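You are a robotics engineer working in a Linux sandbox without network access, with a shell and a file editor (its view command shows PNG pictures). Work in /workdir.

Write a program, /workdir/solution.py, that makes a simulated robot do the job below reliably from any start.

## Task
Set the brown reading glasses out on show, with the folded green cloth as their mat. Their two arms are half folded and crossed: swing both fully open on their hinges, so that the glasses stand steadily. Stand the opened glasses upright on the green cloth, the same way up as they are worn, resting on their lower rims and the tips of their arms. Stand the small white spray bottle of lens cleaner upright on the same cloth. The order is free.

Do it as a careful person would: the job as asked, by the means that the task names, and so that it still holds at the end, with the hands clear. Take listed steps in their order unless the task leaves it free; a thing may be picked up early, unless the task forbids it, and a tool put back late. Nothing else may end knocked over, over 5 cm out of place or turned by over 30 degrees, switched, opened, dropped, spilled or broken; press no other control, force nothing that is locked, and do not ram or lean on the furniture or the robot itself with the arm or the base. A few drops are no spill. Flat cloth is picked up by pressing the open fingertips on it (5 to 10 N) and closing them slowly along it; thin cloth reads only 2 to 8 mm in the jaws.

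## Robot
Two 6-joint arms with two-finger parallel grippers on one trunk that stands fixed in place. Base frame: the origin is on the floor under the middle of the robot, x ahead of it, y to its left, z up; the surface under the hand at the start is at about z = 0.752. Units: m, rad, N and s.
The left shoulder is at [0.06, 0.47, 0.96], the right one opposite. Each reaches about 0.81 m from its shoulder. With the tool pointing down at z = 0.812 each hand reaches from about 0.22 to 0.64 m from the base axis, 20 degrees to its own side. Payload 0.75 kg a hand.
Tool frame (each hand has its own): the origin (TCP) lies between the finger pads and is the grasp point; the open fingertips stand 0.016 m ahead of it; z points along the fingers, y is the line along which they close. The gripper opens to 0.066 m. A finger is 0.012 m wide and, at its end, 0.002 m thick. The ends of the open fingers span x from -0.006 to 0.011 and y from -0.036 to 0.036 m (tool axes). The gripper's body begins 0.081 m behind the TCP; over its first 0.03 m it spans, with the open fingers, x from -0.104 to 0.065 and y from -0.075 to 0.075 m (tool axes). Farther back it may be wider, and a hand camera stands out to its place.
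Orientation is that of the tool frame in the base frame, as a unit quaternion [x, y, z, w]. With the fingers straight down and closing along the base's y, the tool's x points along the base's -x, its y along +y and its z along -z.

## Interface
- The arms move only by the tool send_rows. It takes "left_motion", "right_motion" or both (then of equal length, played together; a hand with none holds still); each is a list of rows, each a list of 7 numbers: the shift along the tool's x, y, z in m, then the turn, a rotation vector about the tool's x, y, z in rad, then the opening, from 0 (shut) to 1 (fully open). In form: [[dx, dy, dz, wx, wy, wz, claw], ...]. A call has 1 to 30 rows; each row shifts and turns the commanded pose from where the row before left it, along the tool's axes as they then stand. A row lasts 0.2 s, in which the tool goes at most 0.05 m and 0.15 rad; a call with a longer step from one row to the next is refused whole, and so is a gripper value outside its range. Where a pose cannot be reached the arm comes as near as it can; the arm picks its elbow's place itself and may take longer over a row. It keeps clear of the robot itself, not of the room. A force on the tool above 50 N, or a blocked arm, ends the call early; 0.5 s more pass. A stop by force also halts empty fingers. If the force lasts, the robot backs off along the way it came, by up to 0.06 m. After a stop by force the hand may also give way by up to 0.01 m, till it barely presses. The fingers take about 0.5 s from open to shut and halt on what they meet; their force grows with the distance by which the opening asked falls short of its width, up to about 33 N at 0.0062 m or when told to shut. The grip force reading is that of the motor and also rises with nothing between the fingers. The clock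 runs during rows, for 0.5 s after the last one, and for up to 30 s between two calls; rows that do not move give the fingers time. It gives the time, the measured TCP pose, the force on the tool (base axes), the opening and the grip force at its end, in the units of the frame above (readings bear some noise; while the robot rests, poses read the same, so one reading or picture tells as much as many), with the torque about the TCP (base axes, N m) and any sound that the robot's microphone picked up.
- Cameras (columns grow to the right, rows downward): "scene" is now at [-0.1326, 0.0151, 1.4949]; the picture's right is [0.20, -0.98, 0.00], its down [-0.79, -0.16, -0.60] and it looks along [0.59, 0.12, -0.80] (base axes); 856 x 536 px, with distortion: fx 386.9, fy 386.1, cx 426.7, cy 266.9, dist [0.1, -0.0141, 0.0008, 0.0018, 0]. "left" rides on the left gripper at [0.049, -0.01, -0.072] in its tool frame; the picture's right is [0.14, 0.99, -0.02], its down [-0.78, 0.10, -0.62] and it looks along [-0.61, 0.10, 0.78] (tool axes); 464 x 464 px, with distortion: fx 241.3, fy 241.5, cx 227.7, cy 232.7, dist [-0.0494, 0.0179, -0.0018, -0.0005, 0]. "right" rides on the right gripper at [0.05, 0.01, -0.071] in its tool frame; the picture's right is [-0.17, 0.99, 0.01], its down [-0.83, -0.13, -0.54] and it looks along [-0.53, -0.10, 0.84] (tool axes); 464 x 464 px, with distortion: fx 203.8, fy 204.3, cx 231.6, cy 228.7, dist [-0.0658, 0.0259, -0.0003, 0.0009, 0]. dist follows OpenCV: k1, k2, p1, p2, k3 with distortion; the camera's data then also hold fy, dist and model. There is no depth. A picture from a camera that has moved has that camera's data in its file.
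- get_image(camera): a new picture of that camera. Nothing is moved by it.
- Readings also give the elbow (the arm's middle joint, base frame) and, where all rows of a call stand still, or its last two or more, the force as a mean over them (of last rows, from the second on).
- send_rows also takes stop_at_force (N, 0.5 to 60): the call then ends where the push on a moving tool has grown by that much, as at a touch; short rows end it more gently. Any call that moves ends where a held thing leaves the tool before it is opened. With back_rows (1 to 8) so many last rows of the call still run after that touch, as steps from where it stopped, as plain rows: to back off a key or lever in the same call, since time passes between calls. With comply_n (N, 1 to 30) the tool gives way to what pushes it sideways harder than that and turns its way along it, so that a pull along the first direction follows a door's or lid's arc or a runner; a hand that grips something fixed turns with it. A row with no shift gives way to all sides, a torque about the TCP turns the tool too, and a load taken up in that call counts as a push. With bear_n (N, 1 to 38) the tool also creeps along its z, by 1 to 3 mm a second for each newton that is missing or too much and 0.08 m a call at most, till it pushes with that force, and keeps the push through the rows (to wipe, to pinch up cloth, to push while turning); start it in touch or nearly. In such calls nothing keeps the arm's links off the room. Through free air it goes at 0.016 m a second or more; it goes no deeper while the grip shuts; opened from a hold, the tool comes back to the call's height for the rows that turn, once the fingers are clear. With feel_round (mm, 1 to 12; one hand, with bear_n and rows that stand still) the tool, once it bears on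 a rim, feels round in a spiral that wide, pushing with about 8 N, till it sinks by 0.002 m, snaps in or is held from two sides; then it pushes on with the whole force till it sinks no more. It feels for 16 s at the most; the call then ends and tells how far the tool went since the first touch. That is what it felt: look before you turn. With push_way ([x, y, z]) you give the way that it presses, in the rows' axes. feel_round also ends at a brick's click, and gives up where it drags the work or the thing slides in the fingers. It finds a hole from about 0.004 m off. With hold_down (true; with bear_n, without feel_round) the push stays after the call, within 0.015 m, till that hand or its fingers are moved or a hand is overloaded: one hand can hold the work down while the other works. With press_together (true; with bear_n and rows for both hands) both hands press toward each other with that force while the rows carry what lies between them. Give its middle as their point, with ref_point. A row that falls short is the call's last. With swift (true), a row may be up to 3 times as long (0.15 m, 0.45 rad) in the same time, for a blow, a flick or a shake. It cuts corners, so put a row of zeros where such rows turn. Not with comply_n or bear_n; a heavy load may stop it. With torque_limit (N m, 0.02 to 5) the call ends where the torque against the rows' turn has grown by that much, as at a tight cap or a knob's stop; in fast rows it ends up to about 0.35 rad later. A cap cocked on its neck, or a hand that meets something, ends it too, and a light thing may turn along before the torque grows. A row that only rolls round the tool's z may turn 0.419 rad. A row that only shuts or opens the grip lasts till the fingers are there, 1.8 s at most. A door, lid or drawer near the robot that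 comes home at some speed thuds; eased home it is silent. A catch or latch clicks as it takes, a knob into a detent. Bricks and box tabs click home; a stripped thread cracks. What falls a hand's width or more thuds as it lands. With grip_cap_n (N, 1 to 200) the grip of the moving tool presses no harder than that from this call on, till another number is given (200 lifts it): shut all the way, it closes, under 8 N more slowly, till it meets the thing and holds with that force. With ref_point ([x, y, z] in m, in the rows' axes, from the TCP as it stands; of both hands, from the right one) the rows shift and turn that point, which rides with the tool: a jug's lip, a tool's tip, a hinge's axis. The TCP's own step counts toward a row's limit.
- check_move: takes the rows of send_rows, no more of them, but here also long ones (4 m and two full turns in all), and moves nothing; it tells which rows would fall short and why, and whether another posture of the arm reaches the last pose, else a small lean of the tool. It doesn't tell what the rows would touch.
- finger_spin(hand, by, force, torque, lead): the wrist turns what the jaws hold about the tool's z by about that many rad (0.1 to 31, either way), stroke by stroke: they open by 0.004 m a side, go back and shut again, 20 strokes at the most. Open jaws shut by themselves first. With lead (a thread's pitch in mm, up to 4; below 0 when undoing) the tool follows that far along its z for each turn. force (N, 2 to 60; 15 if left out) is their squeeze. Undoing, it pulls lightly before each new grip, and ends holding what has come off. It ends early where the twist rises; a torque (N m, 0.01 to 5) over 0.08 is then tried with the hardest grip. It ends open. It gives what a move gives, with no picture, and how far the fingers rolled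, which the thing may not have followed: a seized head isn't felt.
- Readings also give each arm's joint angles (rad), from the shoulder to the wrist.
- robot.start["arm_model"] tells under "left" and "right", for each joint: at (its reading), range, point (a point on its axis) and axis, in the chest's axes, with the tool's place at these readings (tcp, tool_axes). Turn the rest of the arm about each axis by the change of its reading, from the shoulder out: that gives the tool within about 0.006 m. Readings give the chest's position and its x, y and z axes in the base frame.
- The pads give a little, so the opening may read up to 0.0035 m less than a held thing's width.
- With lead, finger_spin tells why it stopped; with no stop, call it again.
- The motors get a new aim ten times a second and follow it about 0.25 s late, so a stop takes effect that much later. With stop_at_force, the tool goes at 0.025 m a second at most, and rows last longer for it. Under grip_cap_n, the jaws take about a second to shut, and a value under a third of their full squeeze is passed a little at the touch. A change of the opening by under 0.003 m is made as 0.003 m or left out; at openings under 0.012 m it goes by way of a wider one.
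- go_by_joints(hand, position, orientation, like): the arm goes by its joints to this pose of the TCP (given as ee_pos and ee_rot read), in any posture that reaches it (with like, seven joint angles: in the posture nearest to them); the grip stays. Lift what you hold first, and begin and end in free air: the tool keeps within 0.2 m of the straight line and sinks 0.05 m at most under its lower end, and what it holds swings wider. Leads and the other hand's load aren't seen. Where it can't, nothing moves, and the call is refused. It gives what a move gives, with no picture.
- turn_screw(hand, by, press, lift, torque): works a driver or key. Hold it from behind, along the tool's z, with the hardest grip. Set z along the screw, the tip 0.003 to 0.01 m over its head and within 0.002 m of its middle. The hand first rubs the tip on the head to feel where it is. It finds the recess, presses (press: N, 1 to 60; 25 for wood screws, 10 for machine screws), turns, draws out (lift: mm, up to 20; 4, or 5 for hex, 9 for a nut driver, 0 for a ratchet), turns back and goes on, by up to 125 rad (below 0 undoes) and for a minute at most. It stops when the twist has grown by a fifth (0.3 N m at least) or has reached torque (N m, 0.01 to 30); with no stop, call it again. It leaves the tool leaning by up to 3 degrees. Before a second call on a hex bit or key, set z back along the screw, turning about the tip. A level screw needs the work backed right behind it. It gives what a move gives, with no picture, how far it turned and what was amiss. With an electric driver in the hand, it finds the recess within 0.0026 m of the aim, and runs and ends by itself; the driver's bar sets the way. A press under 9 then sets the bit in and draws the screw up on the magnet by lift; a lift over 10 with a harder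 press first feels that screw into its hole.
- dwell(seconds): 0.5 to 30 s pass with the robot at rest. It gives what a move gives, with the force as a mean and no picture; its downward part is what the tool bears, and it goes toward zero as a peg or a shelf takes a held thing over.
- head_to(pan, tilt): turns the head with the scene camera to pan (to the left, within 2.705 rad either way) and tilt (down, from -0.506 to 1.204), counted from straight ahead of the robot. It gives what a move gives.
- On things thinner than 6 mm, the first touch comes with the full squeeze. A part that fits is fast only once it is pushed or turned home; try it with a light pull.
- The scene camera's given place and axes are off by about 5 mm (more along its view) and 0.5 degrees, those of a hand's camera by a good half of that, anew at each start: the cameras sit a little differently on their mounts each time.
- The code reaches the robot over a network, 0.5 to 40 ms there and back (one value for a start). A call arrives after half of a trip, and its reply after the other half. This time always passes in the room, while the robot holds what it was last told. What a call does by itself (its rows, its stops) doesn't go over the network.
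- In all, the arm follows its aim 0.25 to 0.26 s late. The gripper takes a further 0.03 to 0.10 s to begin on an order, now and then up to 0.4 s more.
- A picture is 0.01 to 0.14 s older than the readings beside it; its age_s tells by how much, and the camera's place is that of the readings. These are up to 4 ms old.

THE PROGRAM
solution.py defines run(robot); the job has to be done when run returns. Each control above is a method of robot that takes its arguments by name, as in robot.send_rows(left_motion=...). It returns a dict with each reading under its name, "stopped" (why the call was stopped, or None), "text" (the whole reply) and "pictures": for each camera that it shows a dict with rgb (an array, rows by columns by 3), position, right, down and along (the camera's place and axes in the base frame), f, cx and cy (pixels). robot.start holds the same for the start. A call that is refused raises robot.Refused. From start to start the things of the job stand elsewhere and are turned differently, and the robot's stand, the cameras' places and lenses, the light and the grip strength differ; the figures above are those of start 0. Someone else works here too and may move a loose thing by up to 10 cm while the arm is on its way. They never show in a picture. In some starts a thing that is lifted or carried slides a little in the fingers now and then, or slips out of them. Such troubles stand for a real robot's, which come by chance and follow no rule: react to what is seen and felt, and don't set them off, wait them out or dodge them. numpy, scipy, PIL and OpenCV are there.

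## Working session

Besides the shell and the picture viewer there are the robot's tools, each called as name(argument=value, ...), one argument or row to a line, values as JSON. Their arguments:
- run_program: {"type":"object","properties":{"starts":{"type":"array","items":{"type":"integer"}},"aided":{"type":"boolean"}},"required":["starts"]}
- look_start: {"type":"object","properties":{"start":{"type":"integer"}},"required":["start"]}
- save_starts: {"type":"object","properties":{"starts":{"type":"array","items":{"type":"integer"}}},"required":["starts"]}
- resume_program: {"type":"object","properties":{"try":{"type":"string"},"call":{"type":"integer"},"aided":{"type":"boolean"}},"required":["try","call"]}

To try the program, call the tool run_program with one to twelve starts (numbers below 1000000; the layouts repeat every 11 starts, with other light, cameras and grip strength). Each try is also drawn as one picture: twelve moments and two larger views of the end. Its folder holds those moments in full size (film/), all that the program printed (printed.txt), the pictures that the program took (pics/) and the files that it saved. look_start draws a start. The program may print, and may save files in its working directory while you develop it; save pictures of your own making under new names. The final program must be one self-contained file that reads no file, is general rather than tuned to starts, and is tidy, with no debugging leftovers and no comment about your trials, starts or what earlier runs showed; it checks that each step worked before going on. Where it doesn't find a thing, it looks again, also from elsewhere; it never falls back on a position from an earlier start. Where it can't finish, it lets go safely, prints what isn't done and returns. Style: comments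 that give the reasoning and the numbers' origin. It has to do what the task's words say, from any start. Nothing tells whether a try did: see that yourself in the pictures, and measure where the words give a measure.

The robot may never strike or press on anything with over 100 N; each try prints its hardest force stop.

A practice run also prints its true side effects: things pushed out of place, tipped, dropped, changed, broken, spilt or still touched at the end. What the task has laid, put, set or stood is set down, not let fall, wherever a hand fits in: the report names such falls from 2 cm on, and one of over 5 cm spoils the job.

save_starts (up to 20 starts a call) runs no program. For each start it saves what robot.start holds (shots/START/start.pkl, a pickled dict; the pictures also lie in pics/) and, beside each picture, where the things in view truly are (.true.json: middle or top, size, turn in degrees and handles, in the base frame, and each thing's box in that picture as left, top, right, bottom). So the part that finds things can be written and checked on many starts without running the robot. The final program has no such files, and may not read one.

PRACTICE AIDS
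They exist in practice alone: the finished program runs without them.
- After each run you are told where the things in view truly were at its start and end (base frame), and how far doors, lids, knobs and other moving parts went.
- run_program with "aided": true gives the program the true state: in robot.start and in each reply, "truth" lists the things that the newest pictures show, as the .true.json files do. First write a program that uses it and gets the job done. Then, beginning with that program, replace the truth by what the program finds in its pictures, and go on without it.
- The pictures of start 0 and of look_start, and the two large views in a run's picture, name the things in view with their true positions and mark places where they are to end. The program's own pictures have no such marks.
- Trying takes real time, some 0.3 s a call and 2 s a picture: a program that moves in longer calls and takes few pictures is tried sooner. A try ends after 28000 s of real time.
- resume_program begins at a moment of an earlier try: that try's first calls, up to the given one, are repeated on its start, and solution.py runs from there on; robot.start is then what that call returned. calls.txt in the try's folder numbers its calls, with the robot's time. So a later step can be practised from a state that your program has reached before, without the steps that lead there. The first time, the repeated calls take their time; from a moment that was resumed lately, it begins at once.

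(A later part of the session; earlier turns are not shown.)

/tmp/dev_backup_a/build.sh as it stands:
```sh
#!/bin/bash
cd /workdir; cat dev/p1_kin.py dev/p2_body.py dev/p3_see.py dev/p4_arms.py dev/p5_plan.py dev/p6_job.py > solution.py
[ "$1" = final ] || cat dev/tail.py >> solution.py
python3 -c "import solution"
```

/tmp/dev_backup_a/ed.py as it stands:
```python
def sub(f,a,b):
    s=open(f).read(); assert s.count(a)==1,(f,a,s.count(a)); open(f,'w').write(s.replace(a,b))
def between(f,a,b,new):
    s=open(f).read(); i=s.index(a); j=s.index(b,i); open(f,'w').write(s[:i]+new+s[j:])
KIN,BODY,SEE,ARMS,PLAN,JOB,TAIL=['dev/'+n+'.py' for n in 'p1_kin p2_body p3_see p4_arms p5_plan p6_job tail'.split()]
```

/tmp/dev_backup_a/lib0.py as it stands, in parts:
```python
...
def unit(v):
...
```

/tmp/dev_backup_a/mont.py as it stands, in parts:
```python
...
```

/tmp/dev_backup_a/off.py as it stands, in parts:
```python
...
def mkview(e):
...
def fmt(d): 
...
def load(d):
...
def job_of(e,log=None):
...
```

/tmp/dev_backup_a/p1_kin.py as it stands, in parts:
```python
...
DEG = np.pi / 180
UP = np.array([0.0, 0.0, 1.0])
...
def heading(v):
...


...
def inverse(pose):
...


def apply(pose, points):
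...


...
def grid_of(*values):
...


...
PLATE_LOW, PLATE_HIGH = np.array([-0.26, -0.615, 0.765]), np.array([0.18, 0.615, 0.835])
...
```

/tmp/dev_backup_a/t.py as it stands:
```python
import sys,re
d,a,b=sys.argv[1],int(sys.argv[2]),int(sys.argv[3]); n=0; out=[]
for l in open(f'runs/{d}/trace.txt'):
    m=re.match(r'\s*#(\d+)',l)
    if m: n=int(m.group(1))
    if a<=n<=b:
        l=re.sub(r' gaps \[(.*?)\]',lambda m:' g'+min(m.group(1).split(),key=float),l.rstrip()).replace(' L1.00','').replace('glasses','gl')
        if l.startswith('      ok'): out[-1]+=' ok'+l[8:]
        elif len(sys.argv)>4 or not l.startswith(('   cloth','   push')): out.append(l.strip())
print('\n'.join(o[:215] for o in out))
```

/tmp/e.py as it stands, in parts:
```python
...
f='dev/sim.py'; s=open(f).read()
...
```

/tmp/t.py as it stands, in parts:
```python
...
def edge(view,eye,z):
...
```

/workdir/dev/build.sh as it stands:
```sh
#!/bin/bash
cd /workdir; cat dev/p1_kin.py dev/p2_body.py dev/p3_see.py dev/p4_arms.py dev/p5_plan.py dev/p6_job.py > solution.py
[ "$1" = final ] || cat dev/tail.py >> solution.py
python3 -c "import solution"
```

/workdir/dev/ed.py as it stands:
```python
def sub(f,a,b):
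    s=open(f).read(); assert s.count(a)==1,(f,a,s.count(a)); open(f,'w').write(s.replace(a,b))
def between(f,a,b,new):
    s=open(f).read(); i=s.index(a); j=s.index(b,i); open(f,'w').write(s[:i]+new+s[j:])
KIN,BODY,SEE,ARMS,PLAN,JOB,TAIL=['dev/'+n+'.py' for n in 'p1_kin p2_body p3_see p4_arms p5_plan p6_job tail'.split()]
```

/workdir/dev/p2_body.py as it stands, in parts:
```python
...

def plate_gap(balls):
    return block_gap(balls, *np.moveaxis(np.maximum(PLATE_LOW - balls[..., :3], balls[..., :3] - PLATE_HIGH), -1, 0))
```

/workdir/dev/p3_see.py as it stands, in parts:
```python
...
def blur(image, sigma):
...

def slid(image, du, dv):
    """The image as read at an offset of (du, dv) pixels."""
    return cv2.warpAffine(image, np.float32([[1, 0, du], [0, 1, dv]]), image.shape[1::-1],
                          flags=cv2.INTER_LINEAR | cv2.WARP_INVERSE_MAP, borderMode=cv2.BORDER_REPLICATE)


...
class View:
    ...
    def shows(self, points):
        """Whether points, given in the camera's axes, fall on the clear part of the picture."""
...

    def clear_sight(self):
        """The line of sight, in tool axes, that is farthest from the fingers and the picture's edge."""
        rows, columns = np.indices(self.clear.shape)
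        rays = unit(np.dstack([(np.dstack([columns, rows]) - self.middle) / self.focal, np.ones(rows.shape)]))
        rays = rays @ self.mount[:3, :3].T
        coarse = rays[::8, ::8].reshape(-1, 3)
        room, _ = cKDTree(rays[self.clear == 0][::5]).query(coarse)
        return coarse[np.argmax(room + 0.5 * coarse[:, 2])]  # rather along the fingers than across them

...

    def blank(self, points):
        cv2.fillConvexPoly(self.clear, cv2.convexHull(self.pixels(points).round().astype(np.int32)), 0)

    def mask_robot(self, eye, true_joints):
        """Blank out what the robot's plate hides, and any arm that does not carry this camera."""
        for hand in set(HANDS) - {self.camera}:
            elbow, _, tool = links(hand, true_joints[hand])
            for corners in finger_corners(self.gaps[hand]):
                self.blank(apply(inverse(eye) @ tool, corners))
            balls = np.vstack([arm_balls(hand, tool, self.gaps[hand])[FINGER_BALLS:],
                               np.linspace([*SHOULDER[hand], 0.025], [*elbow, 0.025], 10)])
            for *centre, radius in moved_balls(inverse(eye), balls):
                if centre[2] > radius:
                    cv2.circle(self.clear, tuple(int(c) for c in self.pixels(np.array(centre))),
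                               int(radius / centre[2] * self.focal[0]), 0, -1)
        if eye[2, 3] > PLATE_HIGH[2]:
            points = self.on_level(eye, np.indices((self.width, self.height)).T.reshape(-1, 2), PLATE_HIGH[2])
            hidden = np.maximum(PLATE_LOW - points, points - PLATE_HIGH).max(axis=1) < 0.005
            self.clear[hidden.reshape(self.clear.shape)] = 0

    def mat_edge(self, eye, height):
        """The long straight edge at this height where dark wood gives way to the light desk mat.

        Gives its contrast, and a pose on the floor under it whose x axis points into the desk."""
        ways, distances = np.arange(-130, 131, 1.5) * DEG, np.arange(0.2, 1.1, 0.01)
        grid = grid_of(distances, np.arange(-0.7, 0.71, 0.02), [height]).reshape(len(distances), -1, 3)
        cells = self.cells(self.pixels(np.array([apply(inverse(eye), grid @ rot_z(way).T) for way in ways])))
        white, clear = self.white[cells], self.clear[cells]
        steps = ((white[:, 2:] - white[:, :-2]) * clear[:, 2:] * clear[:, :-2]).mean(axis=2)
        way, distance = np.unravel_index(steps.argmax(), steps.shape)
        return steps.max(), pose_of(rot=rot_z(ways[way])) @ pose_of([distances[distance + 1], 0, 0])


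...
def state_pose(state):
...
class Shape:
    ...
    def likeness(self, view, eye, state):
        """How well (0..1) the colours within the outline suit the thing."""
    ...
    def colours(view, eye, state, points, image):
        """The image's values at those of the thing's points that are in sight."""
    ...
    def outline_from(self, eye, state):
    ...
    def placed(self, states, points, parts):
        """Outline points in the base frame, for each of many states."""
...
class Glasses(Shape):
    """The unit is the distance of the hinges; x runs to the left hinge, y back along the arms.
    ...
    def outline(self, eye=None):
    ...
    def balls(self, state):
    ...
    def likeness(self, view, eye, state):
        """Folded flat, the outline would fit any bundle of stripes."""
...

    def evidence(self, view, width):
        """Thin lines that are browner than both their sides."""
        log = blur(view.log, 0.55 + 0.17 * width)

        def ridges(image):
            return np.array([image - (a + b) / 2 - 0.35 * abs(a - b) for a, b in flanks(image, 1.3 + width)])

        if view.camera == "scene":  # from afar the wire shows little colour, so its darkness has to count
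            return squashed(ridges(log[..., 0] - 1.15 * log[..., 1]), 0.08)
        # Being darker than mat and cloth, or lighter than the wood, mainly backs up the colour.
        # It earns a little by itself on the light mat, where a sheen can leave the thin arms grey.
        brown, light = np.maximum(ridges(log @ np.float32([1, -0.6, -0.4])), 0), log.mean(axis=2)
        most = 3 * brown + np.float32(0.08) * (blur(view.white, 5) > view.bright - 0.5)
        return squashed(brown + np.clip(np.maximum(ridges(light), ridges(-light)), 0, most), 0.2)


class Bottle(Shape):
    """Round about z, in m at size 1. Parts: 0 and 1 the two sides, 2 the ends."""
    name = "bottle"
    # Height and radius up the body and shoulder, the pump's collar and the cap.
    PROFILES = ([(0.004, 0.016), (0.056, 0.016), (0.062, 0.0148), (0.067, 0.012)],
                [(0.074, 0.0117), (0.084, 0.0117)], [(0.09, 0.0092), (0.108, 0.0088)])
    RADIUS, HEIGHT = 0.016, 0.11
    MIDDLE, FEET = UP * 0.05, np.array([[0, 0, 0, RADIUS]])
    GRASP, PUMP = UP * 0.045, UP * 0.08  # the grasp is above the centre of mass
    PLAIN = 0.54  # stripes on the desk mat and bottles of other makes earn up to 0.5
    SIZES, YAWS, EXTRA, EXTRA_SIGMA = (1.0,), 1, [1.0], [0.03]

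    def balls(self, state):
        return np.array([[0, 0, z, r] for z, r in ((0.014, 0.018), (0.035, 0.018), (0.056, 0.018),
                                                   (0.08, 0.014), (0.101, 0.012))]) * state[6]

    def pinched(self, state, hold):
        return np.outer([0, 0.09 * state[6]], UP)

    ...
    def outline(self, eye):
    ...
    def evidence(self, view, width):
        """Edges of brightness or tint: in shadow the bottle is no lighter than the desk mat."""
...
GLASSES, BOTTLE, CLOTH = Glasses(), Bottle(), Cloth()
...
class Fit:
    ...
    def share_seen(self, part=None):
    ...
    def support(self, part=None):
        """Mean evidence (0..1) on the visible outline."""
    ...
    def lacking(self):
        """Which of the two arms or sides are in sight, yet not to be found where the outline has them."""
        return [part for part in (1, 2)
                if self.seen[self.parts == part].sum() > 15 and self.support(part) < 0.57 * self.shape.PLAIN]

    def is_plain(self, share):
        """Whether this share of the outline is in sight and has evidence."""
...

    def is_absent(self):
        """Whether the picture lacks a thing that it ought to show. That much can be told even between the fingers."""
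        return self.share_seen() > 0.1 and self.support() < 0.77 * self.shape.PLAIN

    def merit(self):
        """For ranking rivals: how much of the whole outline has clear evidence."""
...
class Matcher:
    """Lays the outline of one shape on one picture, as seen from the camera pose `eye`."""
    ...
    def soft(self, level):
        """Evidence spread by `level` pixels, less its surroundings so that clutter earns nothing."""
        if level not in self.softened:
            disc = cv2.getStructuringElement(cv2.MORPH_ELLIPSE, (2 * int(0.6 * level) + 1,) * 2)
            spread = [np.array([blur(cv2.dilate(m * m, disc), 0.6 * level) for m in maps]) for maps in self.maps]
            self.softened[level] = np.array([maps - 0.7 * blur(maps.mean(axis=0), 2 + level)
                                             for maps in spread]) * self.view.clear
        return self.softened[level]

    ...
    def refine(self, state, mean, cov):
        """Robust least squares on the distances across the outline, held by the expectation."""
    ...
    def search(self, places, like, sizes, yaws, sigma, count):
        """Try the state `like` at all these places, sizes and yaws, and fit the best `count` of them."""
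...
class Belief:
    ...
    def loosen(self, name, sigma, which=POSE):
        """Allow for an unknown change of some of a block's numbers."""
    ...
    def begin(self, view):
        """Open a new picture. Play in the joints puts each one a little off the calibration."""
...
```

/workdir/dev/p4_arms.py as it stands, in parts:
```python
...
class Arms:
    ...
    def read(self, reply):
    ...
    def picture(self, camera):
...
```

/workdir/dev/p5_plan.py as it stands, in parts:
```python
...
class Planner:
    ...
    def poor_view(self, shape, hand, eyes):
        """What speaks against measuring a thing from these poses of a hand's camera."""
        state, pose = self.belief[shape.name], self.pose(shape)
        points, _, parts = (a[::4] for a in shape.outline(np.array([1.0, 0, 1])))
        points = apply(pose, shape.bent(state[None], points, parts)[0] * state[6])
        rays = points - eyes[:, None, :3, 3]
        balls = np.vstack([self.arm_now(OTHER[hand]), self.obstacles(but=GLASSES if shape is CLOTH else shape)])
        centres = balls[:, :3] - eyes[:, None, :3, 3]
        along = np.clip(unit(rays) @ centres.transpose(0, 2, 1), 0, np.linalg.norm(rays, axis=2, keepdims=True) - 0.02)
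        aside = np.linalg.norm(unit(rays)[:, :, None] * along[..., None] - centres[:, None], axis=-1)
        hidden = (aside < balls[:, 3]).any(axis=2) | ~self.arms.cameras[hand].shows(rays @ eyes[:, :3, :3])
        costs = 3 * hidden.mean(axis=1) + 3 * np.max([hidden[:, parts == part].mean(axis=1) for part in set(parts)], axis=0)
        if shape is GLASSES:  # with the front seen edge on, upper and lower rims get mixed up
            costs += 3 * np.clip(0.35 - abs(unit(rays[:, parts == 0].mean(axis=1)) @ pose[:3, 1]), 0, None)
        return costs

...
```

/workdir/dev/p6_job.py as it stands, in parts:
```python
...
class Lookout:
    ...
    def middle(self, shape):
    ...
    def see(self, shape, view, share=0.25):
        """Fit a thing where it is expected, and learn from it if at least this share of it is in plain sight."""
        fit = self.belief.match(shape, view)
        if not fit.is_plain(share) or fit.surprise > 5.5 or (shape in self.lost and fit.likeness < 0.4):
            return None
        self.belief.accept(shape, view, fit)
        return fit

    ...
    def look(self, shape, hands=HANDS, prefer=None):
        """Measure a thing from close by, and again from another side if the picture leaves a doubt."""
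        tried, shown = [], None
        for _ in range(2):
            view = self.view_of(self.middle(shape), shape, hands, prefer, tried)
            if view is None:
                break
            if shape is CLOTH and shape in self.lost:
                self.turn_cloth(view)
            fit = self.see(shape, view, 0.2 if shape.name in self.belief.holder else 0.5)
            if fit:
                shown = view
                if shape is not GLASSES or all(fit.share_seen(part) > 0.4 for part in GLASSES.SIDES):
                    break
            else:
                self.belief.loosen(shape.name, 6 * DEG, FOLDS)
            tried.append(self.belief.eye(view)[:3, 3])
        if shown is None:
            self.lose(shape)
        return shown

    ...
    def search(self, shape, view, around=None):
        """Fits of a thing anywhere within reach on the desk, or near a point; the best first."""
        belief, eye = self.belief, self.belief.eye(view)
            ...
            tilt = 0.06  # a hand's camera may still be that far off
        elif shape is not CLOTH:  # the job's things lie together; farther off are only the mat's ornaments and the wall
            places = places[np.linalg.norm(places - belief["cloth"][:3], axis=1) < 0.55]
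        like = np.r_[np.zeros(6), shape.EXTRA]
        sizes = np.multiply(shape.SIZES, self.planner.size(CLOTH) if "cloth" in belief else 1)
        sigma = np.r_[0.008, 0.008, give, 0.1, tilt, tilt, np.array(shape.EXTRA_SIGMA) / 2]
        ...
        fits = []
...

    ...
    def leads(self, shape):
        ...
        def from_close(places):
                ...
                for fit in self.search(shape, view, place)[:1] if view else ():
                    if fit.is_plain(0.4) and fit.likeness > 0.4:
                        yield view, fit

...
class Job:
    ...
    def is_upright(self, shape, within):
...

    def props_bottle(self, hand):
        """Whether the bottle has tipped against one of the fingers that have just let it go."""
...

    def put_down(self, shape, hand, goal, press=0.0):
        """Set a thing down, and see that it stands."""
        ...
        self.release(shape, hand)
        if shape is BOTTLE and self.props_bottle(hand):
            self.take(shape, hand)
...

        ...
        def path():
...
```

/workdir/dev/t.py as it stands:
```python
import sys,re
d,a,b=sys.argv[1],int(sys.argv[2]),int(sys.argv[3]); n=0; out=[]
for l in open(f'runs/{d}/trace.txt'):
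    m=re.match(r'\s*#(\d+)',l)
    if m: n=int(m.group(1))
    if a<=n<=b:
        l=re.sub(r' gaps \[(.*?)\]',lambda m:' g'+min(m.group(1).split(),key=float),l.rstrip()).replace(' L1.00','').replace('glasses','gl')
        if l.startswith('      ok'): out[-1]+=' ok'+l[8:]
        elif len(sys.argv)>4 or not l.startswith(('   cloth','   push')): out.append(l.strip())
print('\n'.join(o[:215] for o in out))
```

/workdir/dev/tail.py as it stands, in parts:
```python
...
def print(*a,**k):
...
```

View /workdir/v/a.png

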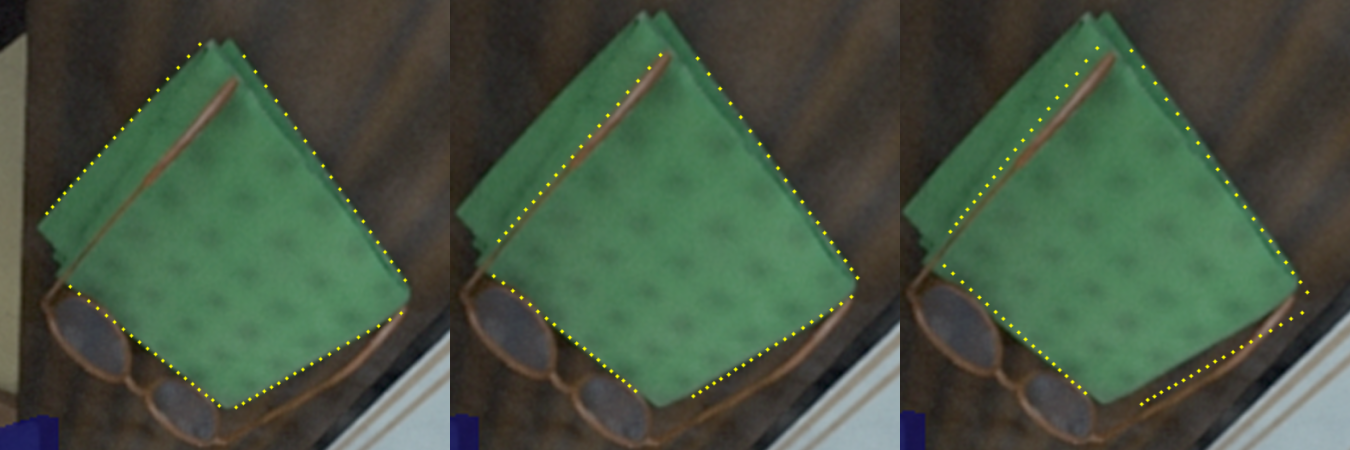

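```bash
cd /workdir && cat > dev/t42.py <<'E'
exec(open('dev/off.py').read())
out=[]
for d in sorted(glob.glob('runs/0[2-4]*')):
    if not os.path.exists(d+'/log.pkl'): continue
    try: log=pickle.load(open(d+'/log.pkl','rb'))
    except Exception: continue
    if not any(e['truth'] for e in log): continue
    for e in log:
        if e['cam']=='scene': continue
        for name,st,eye in e.get('fits',[]):
            if name!='bottle': continue
            b=e['truth'].get('spray bottle'); err=np.linalg.norm(apply(state_pose(st),UP*.0415*st[6])-b['centre']) if b else 1
            x=dict(e); x['pic']=dict(e['pic']); x.pop('before',None)
            out.append((d[5:],e['n'],err,st,eye,x))
pickle.dump(out,open('/tmp/bfits.pkl','wb')); print(len(out),sum(o[2]>.02 for o in out),sum(o[3][5]>1 for o in out))
E
python3 dev/t42.py; ls -la /tmp/bfits.pkl; cat > dev/t43.py <<'E'
exec(open('dev/off.py').read())
np.set_printoptions(precision=2)
F=pickle.load(open('/tmp/bfits.pkl','rb')); R=[]
for k,(d,n,err,st,eye,e) in enumerate(F):
    held='bottle' in e['belief'][3]
    if err<.02 and st[5]<1 and k%3: continue
    e['pic']['rgb']=cv2.imdecode(e['pic']['rgb'],1); v=mkview(e); e['pic']['rgb']=None
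    v.mask_robot(eye,v.joints)
    p,_,parts=BOTTLE.outline_from(eye,st); M=Matcher(BOTTLE,v,eye,BOTTLE.placed(st[None],p,parts)[0]); f=M.refine(st,st,np.eye(7)*1e-8); L=BOTTLE.likeness(v,eye,st)
    toward=heading(apply(inverse(state_pose(st)),eye[:3,3])); across=np.array([-np.sin(toward),np.cos(toward),0])
    g=grid_of(np.linspace(.008,.1,24),np.linspace(-.7,.7,9)); pts=np.outer(g[:,0],UP)+np.outer(g[:,1]*np.interp(g[:,0],*np.vstack(BOTTLE.PROFILES).T),across)
    tint=blur(v.log[...,2]-v.log[...,0],1.0); t=BOTTLE.colours(v,eye,st,pts,tint)
    R.append((d,n,err,st[5]>1,held,f.share_seen(),f.support(),f.support(0),f.support(1),f.support(2),L,t.std()))
pickle.dump(R,open('/tmp/bstat.pkl','wb'))
E
time python3 dev/t43.py; cat > dev/t44.py <<'E'
import pickle,numpy as np
np.set_printoptions(precision=2,suppress=True,linewidth=200)
R=pickle.load(open('/tmp/bstat.pkl','rb')); A=np.array([r[2:] for r in R],float)
for name,m in (('true up',(A[:,0]<.012)&(A[:,1]==0)&(A[:,2]==0)),('true held',(A[:,0]<.012)&(A[:,2]==1)),('true lying',(A[:,0]<.012)&(A[:,1]==1)&(A[:,2]==0)),('false',A[:,0]>.025)):
    m=m&(A[:,3]>.25); print(name,m.sum())
    for k,c in zip((4,7,8,9),('sup','ends','L','tint')): print('  ',c,np.percentile(A[m,k],[0,2,10,50,90,98,100])*(10 if k==9 else 1))
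for r in R:
    if r[2]>.025 and r[6]>.42 and r[5]>.25 and r[10]>.3: print(r[0],r[1],np.array(r[2:],float))
E
python3 dev/t44.py | head -70
```

```text
912 172 151
-rw-r--r-- 1 agent agent 308141406 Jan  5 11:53 /tmp/bfits.pkl
true up 180
   sup [0.57 0.61 0.65 0.74 0.82 0.85 0.86]
   ends [0.3  0.47 0.56 0.72 0.81 0.83 0.84]
   L [0.   0.03 0.38 0.79 1.   1.   1.  ]
   tint [0.22 0.29 0.49 0.7  0.98 1.24 1.48]
true held 47
   sup [0.47 0.54 0.69 0.78 0.84 0.85 0.88]
   ends [0.45 0.48 0.65 0.74 0.79 0.82 0.82]
   L [0.   0.   0.04 0.63 0.92 1.   1.  ]
   tint [0.2  0.42 0.48 0.74 1.13 1.3  1.38]
true lying 28
   sup [0.43 0.45 0.51 0.63 0.86 0.87 0.87]
   ends [0.51 0.53 0.59 0.71 0.8  0.83 0.84]
   L [0.02 0.21 0.39 0.78 0.8  0.8  0.8 ]
   tint [0.29 0.29 0.31 0.38 0.65 0.83 1.  ]
false 166
   sup [0.12 0.18 0.22 0.49 0.58 0.61 0.76]
   ends [0.06 0.07 0.16 0.26 0.56 0.64 0.73]
   L [0.   0.   0.   0.7  0.79 0.8  0.85]
   tint [0.07 0.12 0.4  1.21 1.93 3.02 9.9 ]
028_start105 28 [0.88 1.   0.   1.   0.51 0.47 0.65 0.23 0.69 0.17]
028_start105 30 [0.88 1.   0.   1.   0.52 0.44 0.67 0.28 0.68 0.17]
028_start105 97 [0.28 1.   0.   1.   0.57 0.75 0.45 0.33 0.76 0.04]
047_start332 280 [0.35 1.   0.   1.   0.55 0.55 0.69 0.19 0.79 0.13]
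047_start332 282 [0.35 1.   0.   1.   0.61 0.55 0.73 0.35 0.8  0.13]
047_start332 284 [0.35 1.   0.   1.   0.53 0.54 0.63 0.23 0.8  0.12]
047_start332 298 [0.35 1.   0.   1.   0.54 0.51 0.68 0.22 0.78 0.13]
047_start332 300 [0.35 1.   0.   1.   0.61 0.56 0.71 0.36 0.79 0.13]
047_start332 302 [0.35 1.   0.   1.   0.56 0.49 0.74 0.25 0.8  0.13]
047_start332 304 [0.35 1.   0.   1.   0.58 0.55 0.7  0.31 0.79 0.13]
047_start332 306 [0.35 1.   0.   1.   0.51 0.42 0.73 0.18 0.55 0.14]
047_start332 315 [0.35 1.   0.   1.   0.57 0.56 0.71 0.22 0.78 0.13]
047_start332 317 [0.35 1.   0.   1.   0.59 0.55 0.72 0.3  0.77 0.13]
047_start332 319 [0.18 1.   0.   1.   0.53 0.43 0.52 0.63 0.74 0.05]
047_start332 321 [0.18 1.   0.   1.   0.48 0.32 0.57 0.52 0.71 0.04]
047_start332 323 [0.2  1.   0.   1.   0.49 0.57 0.43 0.37 0.73 0.05]
047_start332 331 [0.18 1.   0.   1.   0.49 0.27 0.68 0.45 0.76 0.05]
047_start332 333 [0.18 1.   0.   1.   0.49 0.32 0.56 0.56 0.75 0.04]
047_start332 339 [0.2  1.   0.   1.   0.48 0.51 0.45 0.35 0.71 0.04]
047_start332 341 [0.2  1.   0.   1.   0.43 0.4  0.41 0.4  0.7  0.05]
047_start332 345 [0.18 1.   0.   1.   0.58 0.45 0.64 0.57 0.71 0.05]
047_start332 347 [0.18 1.   0.   1.   0.47 0.24 0.63 0.48 0.77 0.05]
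047_start332 349 [0.18 1.   0.   1.   0.51 0.3  0.63 0.56 0.74 0.04]
047_start332 357 [0.35 1.   0.   1.   0.56 0.56 0.67 0.25 0.79 0.13]
047_start332 359 [0.35 1.   0.   1.   0.58 0.53 0.7  0.31 0.79 0.13]
047_start332 361 [0.35 1.   0.   1.   0.51 0.5  0.65 0.19 0.8  0.12]
047_start332 364 [0.34 1.   0.   1.   0.53 0.41 0.75 0.22 0.63 0.14]
047_start332 379 [0.35 1.   0.   1.   0.58 0.52 0.7  0.35 0.79 0.13]
047_start332 381 [0.34 1.   0.   1.   0.55 0.62 0.61 0.2  0.47 0.13]
047_start332 384 [0.34 1.   0.   1.   0.53 0.42 0.74 0.24 0.6  0.14]
047_start332 397 [0.35 1.   0.   1.   0.57 0.56 0.69 0.23 0.79 0.13]
047_start332 399 [0.35 1.   0.   1.   0.59 0.57 0.71 0.3  0.76 0.13]
047_start332 405 [0.2  1.   0.   1.   0.43 0.47 0.42 0.3  0.68 0.05]
047_start332 413 [0.18 1.   0.   1.   0.5  0.26 0.7  0.46 0.74 0.05]
047_start332 415 [0.18 1.   0.   1.   0.52 0.32 0.6  0.63 0.74 0.04]
047_start332 421 [0.37 1.   0.   1.   0.47 0.51 0.53 0.17 0.71 0.12]
047_start332 423 [0.38 1.   0.   1.   0.49 0.51 0.53 0.25 0.73 0.12]
047_start332 442 [0.35 1.   0.   1.   0.57 0.56 0.7  0.24 0.8  0.13]
047_start332 444 [0.35 1.   0.   1.   0.56 0.49 0.72 0.3  0.77 0.13]
047_start332 446 [0.35 1.   0.   1.   0.53 0.5  0.66 0.25 0.8  0.13]
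047_start332 457 [0.35 1.   0.   1.   0.56 0.56 0.68 0.22 0.79 0.13]
047_start332 459 [0.35 1.   0.   1.   0.57 0.5  0.7  0.32 0.79 0.13]
047_start332 461 [0.35 1.   0.   1.   0.57 0.53 0.73 0.23 0.79 0.13]
047_start332 463 [0.35 1.   0.   1.   0.6  0.54 0.72 0.35 0.76 0.13]
047_start332 465 [0.35 1.   0.   1.   0.5  0.39 0.72 0.18 0.61 0.14]
047_start332 474 [0.35 1.   0.   1.   0.56 0.56 0.67 0.23 0.79 0.13]
047_start332 476 [0.35 1.   0.   1.   0.6  0.58 0.7  0.31 0.79 0.13]
047_start332 478 [0.34 1.   0.   1.   0.56 0.63 0.6  0.22 0.47 0.14]
047_start332 492 [0.35 1.   0.   1.   0.57 0.57 0.7  0.23 0.8  0.13]
047_start332 494 [0.35 1.   0.   1.   0.57 0.54 0.71 0.25 0.79 0.13]
real	0m35.006s
user	1m5.357s
sys	0m1.775s
```

```bash
cd /workdir && python3 - <<'E'
import pickle,numpy as np,glob,re,subprocess
np.set_printoptions(precision=2,suppress=True,linewidth=200)
R=pickle.load(open('/tmp/bstat.pkl','rb')); A=np.array([r[2:] for r in R],float); m=(A[:,0]<.012)&(A[:,3]>.9)
print(np.percentile(A[m,5:7].min(1),[0,1,2,5,10]),np.percentile(A[m,4]+A[m,7],[0,1,2,5,10]))
o=[]
for f in sorted(glob.glob('runs/0[2-4]*/trace.txt')):
    L=open(f).read().split('\n')
    for i,l in enumerate(L):
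        if 'put_down bottle' in l and i+4<len(L) and L[i+2].startswith('      ok'):
            v=[float(x) for x in re.findall(r'-?[\d.]+',L[i+2])]; w=[float(x) for x in re.findall(r'-?[\d.]+',L[i+4])] if L[i+4].startswith('      ok') else None
            if abs(v[5])<45: o.append(f"{np.hypot(v[4],v[5]):.0f}/{v[12] if len(v)>12 else -1:.0f}>{np.hypot(w[4],w[5]) if w else 99:.0f}")
print(*o)
E
```

```text
[0.29 0.32 0.36 0.42 0.48] [0.94 0.98 1.08 1.14 1.19]
1/-1>0 1/0>1 1/-0>1 3/-7>1 3/-1>99 2/2>0 3/3>0 0/-1>1 26/-14>99 14/-104>99 9/-17>99 36/-13>99 4/-3>99 1/-2>4 30/-84>99 2/-2>1 4/-2>1 28/-24>99 28/-109>99 1/-2>3 16/-13>99 1/-0>0 1/-2>1 2/-2>2 1/1>1 2/-2>0 3/-2>4 35/-24>99 19/-74>99 1/0>0 1/-0>1 0/-0>1 1/-0>1 37/-37>99 2/-2>0 31/-17>99 21/-91>99 31/15>99 6/0>99 2/-2>1 12/-12>99 8/-2>99 2/2>1 1/0>0 1/0>0 0/0>0 3/2>1 2/2>2 1/0>0 3/3>3 1/0>0 3/3>1 2/2>3 1/0>0 1/1>1 1/0>0 1/2>1 2/0>0 1/2>1 1/2>3 4/4>4 1/0>0 1/1>1 3/3>2 0/1>1 2/0>0 21/21>18 1/1>1 1/1>1 1/1>1 1/1>1 1/1>1 4/4>4 1/2>2 2/1>1 2/1>1 0/0>0 5/4>4 2/2>2 3/2>3 1/1>1 1/1>1 2/1>2 3/2>2 1/1>1 2/2>2 0/1>1 1/1>0 6/7>99 0/0>0 1/1>1 0/1>1 1/1>1 2/2>1 1/1>0 1/-1>2 1/-1>1 2/-1>2 0/-1>0 3/-1>2 2/-1>1 0/-1>1 3/-1>2 2/1>2 0/0>1 1/0>0 9/11>99 1/0>1 3/0>1 1/1>1 0/1>0 1/1>1 1/1>1
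```

```bash
cd /workdir && python3 - <<'E'
exec(open('dev/ed.py').read())
# plate occlusion shared by mask and planner
sub(BODY,'''def plate_gap(balls):''','''def behind_plate(eye, rays):
    """Whether the robot's plate cuts these downward lines of sight."""
    drop = eye[..., 2:] - PLATE_HIGH[2]
    points = eye + rays * drop / np.maximum(-rays[..., 2:], 1e-3)
    return (drop[..., 0] > 0) & (np.maximum(PLATE_LOW - points, points - PLATE_HIGH).max(axis=-1) < 0.005)


def plate_gap(balls):''')
between(SEE,'    def clear_sight','    def blank','''    def rays(self):
        """Each pixel's line of sight in the camera's axes."""
        rows, columns = np.indices(self.clear.shape)
        return unit(np.dstack([(np.dstack([columns, rows]) - self.middle) / self.focal, np.ones(rows.shape)]))

    def clear_sight(self):
        """The line of sight, in tool axes, that is farthest from the fingers and the picture's edge."""
        rays = self.rays() @ self.mount[:3, :3].T
        coarse = rays[::8, ::8].reshape(-1, 3)
        room, _ = cKDTree(rays[self.clear == 0][::5]).query(coarse)
        return coarse[np.argmax(room + 0.5 * coarse[:, 2])]  # rather along the fingers than across them

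''')
between(SEE,'        if eye[2, 3] > PLATE_HIGH[2]:','\n    def mat_edge','''        self.clear[behind_plate(eye[:3, 3], self.rays() @ eye[:3, :3].T)] = 0
''')
sub(PLAN,'''        hidden = (aside < balls[:, 3]).any(axis=2) | ~self.arms.cameras[hand].shows(rays @ eyes[:, :3, :3])
''','''        hidden = ((aside < balls[:, 3]).any(axis=2) | behind_plate(eyes[:, None, :3, 3], rays)
                  | ~self.arms.cameras[hand].shows(rays @ eyes[:, :3, :3]))
''')
sub(SEE,'''    PLAIN = 0.54  # stripes on the desk mat and bottles of other makes earn up to 0.5
''','''    PLAIN = 0.45
''')
sub(SEE,'''    def evidence(self, view, width):
        rgb = blur(view.rgb.astype(np.float32), 0.8)
        green = np.clip((rgb[..., 1] - np.maximum(rgb[..., 0], rgb[..., 2])), -5, None)
''','''    def evidence(self, view, width):
        """Edges of green, but for the thin gaps where the glasses hide it."""
        rgb = blur(view.rgb.astype(np.float32), 0.8)
        green = np.clip((rgb[..., 1] - np.maximum(rgb[..., 0], rgb[..., 2])), -5, None)
        green = cv2.morphologyEx(green, cv2.MORPH_CLOSE, disc(6))
''')
sub(SEE,'''def slid(image''','''def disc(radius):
    return cv2.getStructuringElement(cv2.MORPH_ELLIPSE, (2 * radius + 1,) * 2)


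def slid(image''')
sub(SEE,'''            disc = cv2.getStructuringElement(cv2.MORPH_ELLIPSE, (2 * int(0.6 * level) + 1,) * 2)
            spread = [np.array([blur(cv2.dilate(m * m, disc), 0.6 * level) for m in maps]) for maps in self.maps]
''','''            spread = [np.array([blur(cv2.dilate(m * m, disc(int(0.6 * level))), 0.6 * level) for m in maps])
                      for maps in self.maps]
''')
sub(SEE,'''        """Which of the two arms or sides are in sight, yet not to be found where the outline has them."""
        return [part for part in (1, 2)
''','''        """The parts that are in sight, yet not to be found where the outline has them."""
        return [part for part in range(3)
''')
sub(SEE,'''    def is_absent(self):''','''    def is_telling(self):
        """Whether this can hardly be anything else. Stripes on the desk mat fit a bottle's sides, but not its ends."""
        return self.likeness > 0.4 and (self.shape is not BOTTLE or self.support() + self.support(2) > 1.04)

    def is_absent(self):''')
sub(SEE,'''self.support() < 0.77 * self.shape.PLAIN''','''self.support() < self.shape.PLAIN - 0.08''')
sub(JOB,'''(shape in self.lost and fit.likeness < 0.4)''','''(shape in self.lost and not fit.is_telling())''')
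sub(JOB,'''if fit.is_plain(0.4) and fit.likeness > 0.4:''','''if fit.is_plain(0.4) and fit.is_telling():''')
sub(JOB,'''            fit = self.see(shape, view, 0.2 if shape.name in self.belief.holder else 0.5)
''','''            glimpse_will_do = shape.name in self.belief.holder or (tried and shape not in self.lost)
            fit = self.see(shape, view, 0.2 if glimpse_will_do else 0.5)
''')
between(JOB,'    def props_bottle','    def put_down','''    def bottle_tips(self, hand):
        """Whether the bottle leans between the fingers that have just let it go; on the soft cloth it would then fall."""
        self.belief.loosen("bottle", 8 * DEG, [4, 5])
        return self.lookout.see(BOTTLE, self.arms.picture(hand)) and not self.is_upright(BOTTLE, 5.5 * DEG)

''')
sub(JOB,'if shape is BOTTLE and self.props_bottle(hand):','if shape is BOTTLE and goal[2, 2] > 0.7 and self.bottle_tips(hand):')
sub(JOB,'''        elif shape is not CLOTH:  # the job's things lie together; farther off are only the mat's ornaments and the wall
            places = places[np.linalg.norm(places - belief["cloth"][:3], axis=1) < 0.55]
''','''        elif shape is not CLOTH:  # the job's things lie together; farther off are only the mat's ornaments and the wall
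            near = [belief["cloth"][:3], *self.planner.found_at.values()]
            places = places[cKDTree(near).query(places)[0] < (0.3 if shape in self.planner.found_at else 0.55)]
''')
E
grep -n "on_level" dev/p*.py; python3 dev/t.py 047_start332 202 222 | cut -c1-150 | head -3; grep -E "^ *(miss )?(20[6-9]|21[0-9]) " runs/047_start332/moves.txt | cut -c1-170;  python3 dev/t.py 047_start426 60 84 | cut -c1-170;  python3 dev/show.py 4 360 047_start332:206,211 047_start426:72,74
```

```text
#202 l:bottle sup 0.86 seen 1.00 sur 1.0 L0.80 [0.81 0.86 0.79] g66.0 ok [369 -40 703 156 -0 87 93] err [-2.6 4.3 7.4 0.0 4.9 90.0 -0.1]
#202 t=380 pick_up bottle
grasp left z [-0.00 -0.77 -0.64] x [0.00 0.64 -0.77]
207 394.5 left 4 [0.4037, 0.0222, 0.7365] [0.682, 0.998, 0.0, 1.248, 0.937, 0.948, 1.302] F [-14.5, 12.1, 7.5] gap 0.0559 0.1 other 0.066
208 395.9 left 2 [0.4028, 0.0224, 0.7347] [0.682, 1.0, 0.0, 1.257, 0.946, 0.941, 1.295] F [7.4, -5.8, -9.2] gap 0.059 0.0 other 0.066
209 397.6 left 2 [0.4061, 0.0193, 0.7422] [0.684, 0.988, 0.0, 1.25, 0.942, 0.939, 1.295] F [2.6, -0.9, -8.2] gap 0.0588 0.1 other 0.066
  miss 209 [0.7 -1.6 1.2]
210 399.4 left 4 [0.3929, -0.0056, 0.7076] [0.735, 1.096, 0.0, 1.162, 0.977, 0.904, 1.326] F [-10.9, 12.2, 10.2] gap 0.0559 0.0 other 0.066
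  miss 210 [0.3 -0.2 0.7]
212 400.8 left 1 [0.3929, -0.0052, 0.7074] [0.735, 1.096, 0.0, 1.161, 0.972, 0.906, 1.328] F [-3.6, 5.9, 3.2] gap 0.0559 0.1 other 0.066
213 404.3 left 8 [0.3926, -0.0056, 0.7076] [0.735, 1.096, 0.0, 1.161, 0.974, 0.906, 1.328] F [-3.7, 5.4, 3.6] gap 0.0284 12.0 other 0.066
214 409.6 left 23 [0.3857, 0.0049, 0.7889] [1.213, 0.888, 0.0, 1.321, -1.028, 0.979, 2.03] F [3.2, -4.4, 3.8] gap 0.025 0.0 other 0.066
215 411.5 left 4 [0.3843, 0.0066, 0.7869] [1.216, 0.892, 0.0, 1.326, -1.035, 0.984, 2.039] F [-0.5, 0.3, -0.7] gap 0.0031 16.8 other 0.066
216 413.8 left 9 [0.3842, 0.0086, 0.7362] [1.216, 1.004, 0.0, 1.3, -1.094, 0.942, 2.131] F [-7.5, 16.4, 8.5] gap 0.0031 16.7 other 0.066
  miss 216 [-0.2 1.4 -1.0]
217 414.6 left 1 [0.3842, 0.008, 0.7367] [1.216, 1.004, 0.0, 1.299, -1.093, 0.942, 2.129] F [-3.1, 5.3, 3.3] gap 0.0031 16.9 other 0.066
218 415.9 left 4 [0.3843, 0.0079, 0.7368] [1.216, 1.004, 0.0, 1.299, -1.094, 0.942, 2.131] F [-4.1, 8.0, 1.7] gap 0.0036 3.0 other 0.066
219 418.0 left 8 [0.3842, 0.008, 0.7366] [1.215, 1.004, 0.0, 1.299, -1.091, 0.942, 2.128] F [-3.9, 11.5, 3.0] gap 0.016 0.1 other 0.066
#60 l:gl sup 0.48 seen 0.69 sur 1.9 [0.22 0.61 0.57] g2.5 ok [379 -123 791 101 2 0 121 34 40] err [1.9 -0.4 -7.4 -0.1 2.5 -2.2 -1.1 0.9 0.1] fold [33.5 40.2]
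#62 l:gl sup 0.70 seen 0.42 sur 1.9 [0.67 0.56 0.69] g0.0 ok [378 -123 795 100 1 2 121 34 40] err [1.5 0.0 -4.1 -0.9 1.2 -0.7 -1.3 0.2 -0.3] fold [33.5 40.2]
#69 l:gl sup 0.37 seen 0.80 sur 1.6 [0.27 0.43 0.37] g2.5 ok [375 -119 795 101 -3 4 121 -0 40] err [0.2 2.3 -3.8 -0.0 -3.0 1.8 -1.3 -0.1 -0.2] fold [0.0 40.2]
#69 t=174 open_arm 2 right
#72 l:gl sup 0.30 seen 0.78 sur 1.0 [0.09 0.41 0.37] g2.5
#74 l:gl sup 0.29 seen 0.78 sur 0.9 [0.11 0.43 0.32] g2.5
Setback: the gl: not where expected
#74 t=184 free_hands
#76 l:gl sup 0.25 seen 0.78 sur 0.7 [0.09 0.35 0.28] g2.5
#78 l:gl sup 0.30 seen 0.78 sur 0.4 [0.08 0.45 0.37] g2.5
#78 t=191 let_go gl right
```

View /workdir/v/a.png

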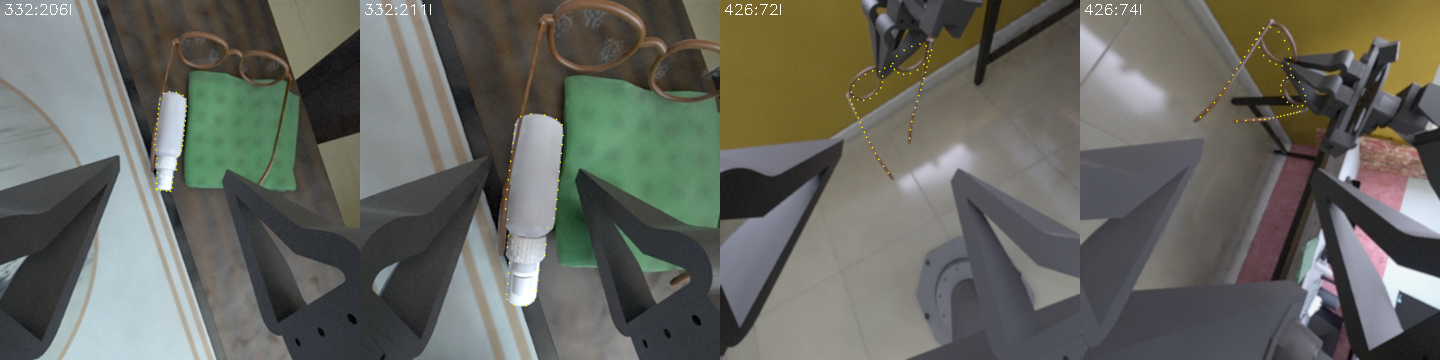

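```bash
cd /workdir && rm /tmp/bfits.pkl; cat > dev/t45.py <<'E'
exec(open('dev/off.py').read())
import inspect,textwrap
np.set_printoptions(precision=2)
src=open('dev/p3_see.py').read(); i=src.index('    def evidence(self, view, width):\n        """Thin'); j=src.index('\n\nclass Bottle')
old=Glasses.evidence; ns={}
exec(textwrap.dedent(src[i:j]).replace('np.maximum(ridges(log @ np.float32([1, -0.6, -0.4])), 0)','np.maximum(np.maximum(ridges(log @ np.float32([1, -0.6, -0.4])),ridges(log @ np.float32([1, -1, 0]))), 0)'),globals(),ns)
R=[]
for d in ('047_start426','047_start459','047_start333','040_start400','040_start407','047_start332'):
    for e in load('runs/'+d)[:40]:
        for name,st,eye in e.get('fits',[]):
            if name!='glasses': continue
            v=mkview(e); v.mask_robot(eye,v.joints); p,_,parts=GLASSES.outline(); o=[]
            for ev in (old,ns['evidence']):
                Glasses.evidence=ev; M=Matcher(GLASSES,v,eye,GLASSES.placed(st[None],p,parts)[0]); f=M.refine(st,st,np.eye(9)*1e-8)
                s2=st+np.r_[.03,.035,0,1.,np.zeros(5)]; g=M.fit(s2,np.diag(np.r_[[.004]*3,[.06]*3,.001,.1,.1])**2,800,[1])
                o+=[f.support(),g.support()]
            R.append(o)
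            if abs(o[0]-o[2])>.06: print(d,e['n'],np.array(o))
R=np.array(R); print(R.mean(0),np.percentile(R,[5,95],axis=0))
E
python3 dev/t45.py; cat dev/t16.py
```

```text
047_start426 72 [0.31 0.08 0.38 0.09]
047_start426 76 [0.26 0.05 0.35 0.09]
047_start426 108 [0.28 0.1  0.37 0.13]
047_start426 122 [0.35 0.07 0.43 0.1 ]
[0.6  0.13 0.61 0.14] [[0.35 0.05 0.4  0.06]
 [0.74 0.25 0.75 0.25]]
# scene search on saved starts: cloth, then glasses and bottle
exec(open('dev/off.py').read()); cv2.setNumThreads(1); np.set_printoptions(precision=2); out=[]
class R: Refused=Exception
for n in SHOTS[int(sys.argv[1])::2]:
    s,T=shot(n); R.start=s; J=Job(R); A=J.arms; v=View('scene',s['pictures']['scene'],A.joints,A.tools,A.gaps); J.belief.begin(v)
    for sh in THINGS:
        if sh.name[0] not in 'c'+sys.argv[2]: continue
        t=true_state(T,sh.name); eye=J.belief.eye(v); o=sh.outline_from(eye,t); seen=v.shows(apply(inverse(eye),sh.placed(t[None],o[0],o[2])[0])).mean()
        if sh is not CLOTH and seen<.8: continue
        if sh is CLOTH:
            J.belief.reset('cloth',t,np.full(7,.003)); J.belief.reset('desk',[t[2]+.002],[.003]); continue
        F=J.lookout.search(sh,v); g=[np.linalg.norm(f.state[:2]-t[:2])<.03 for f in F]; best=[([f for f,k in zip(F,g) if k==w] or [None])[0] for w in (True,False)]
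        m=[f.merit() if f else 0 for f in best]; out.append((sh.name,*m))
        if m[0]<m[1]+.12: print(n,sh.name,*[f'{f.merit():.2f} L{f.likeness:.2f} {(f.state[:2]-t[:2])}' if f else None for f in best])
for k in('glasses','bottle'):
    a=np.array([o[1:] for o in out if o[0]==k])
    if len(a): print(k,len(a),np.percentile(a,[0,10,50,100],axis=0).T.ravel())
```

```bash
cd /workdir && python3 - <<'E'
exec(open('dev/ed.py').read())
sub(SEE,'''        brown, light = np.maximum(ridges(log @ np.float32([1, -0.6, -0.4])), 0), log.mean(axis=2)
''','''        tints = np.float32([[1, -0.6, -0.4], [1, -1, 0]])  # against something yellow, blue is of no help
        brown, light = np.max([ridges(log @ tint) for tint in tints], axis=0).clip(0), log.mean(axis=2)
''')
E
cat > dev/t45.py <<'E'
exec(open('dev/off.py').read())
np.set_printoptions(precision=2); R=[]
for d in ('047_start426','047_start459','047_start333','040_start400','040_start407','047_start332','040_start408'):
    log=load('runs/'+d)[:42]
    for e in log:
        if e['cam']=='scene' and e['n']>1 and 'cloth' not in e['belief'][2] or (d[-3:],e['n'])==('332',124):
            J=job_of(e,log); v=mkview(e); J.belief.begin(v)
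            if e['cam']=='scene': J.planner.mat=v.mat_edge(J.belief.eye(v),J.planner.desk)[1]
            f=J.lookout.search(CLOTH,v,*([] if e['cam']=='scene' else [J.lookout.middle(CLOTH)])); print(d,e['n'],fmt(f[0].state),round(float(f[0].merit()),2))
        for name,st,eye in e.get('fits',[])[-1:]:
            if name!='cloth': continue
            v=mkview(e); v.mask_robot(eye,v.joints); p,_,parts=CLOTH.outline_from(eye,st)
            M=Matcher(CLOTH,v,eye,CLOTH.placed(st[None],p,parts)[0]); f=M.refine(st,st,np.diag([.003,.003,1e-4,.02,1e-4,1e-4,.01])**2); R.append([f.share_seen(),f.support(),*fmt(f.state-st)[[0,1,3,6]]])
R=np.array(R); print(np.percentile(R[R[:,0]>.2],[0,10,50,90,100],axis=0))
E
python3 dev/t45.py; dev/build.sh
```

```text
047_start426 5 [ 267.41 -768.78  750.05   24.62    0.     -0.2    91.86] 0.73
047_start459 6 [ 262.26 -775.85  749.96   23.31   -0.08   -0.22   93.31] 0.73
047_start333 5 [294.84  80.77 749.81  63.05   0.23  -0.33  99.67] 0.87
040_start400 4 [381.34  53.05 749.91 -43.99   0.06   0.07 113.06] 1.0
040_start407 4 [258.38 130.01 749.97 -52.54   0.    -0.02  88.94] 0.77
047_start332 5 [ 254.87   20.24  750.   -114.84    0.01    0.02   86.03] 0.79
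047_start332 124 [ 291.13   19.9   685.18 -114.81    0.39   -0.13   92.08] 0.97
040_start408 4 [ 334.25  156.3   750.   -174.22    0.21    0.09   91.09] 1.0
[[ 0.26  0.22 -1.35 -1.07 -1.16 -1.62]
 [ 0.38  0.37 -0.4  -0.29 -0.45 -0.4 ]
 [ 0.88  0.53 -0.01  0.07 -0.   -0.18]
 [ 1.    0.67  0.32  0.39  0.51  0.16]
 [ 1.    0.73  1.71  0.68  0.94  0.43]]
```

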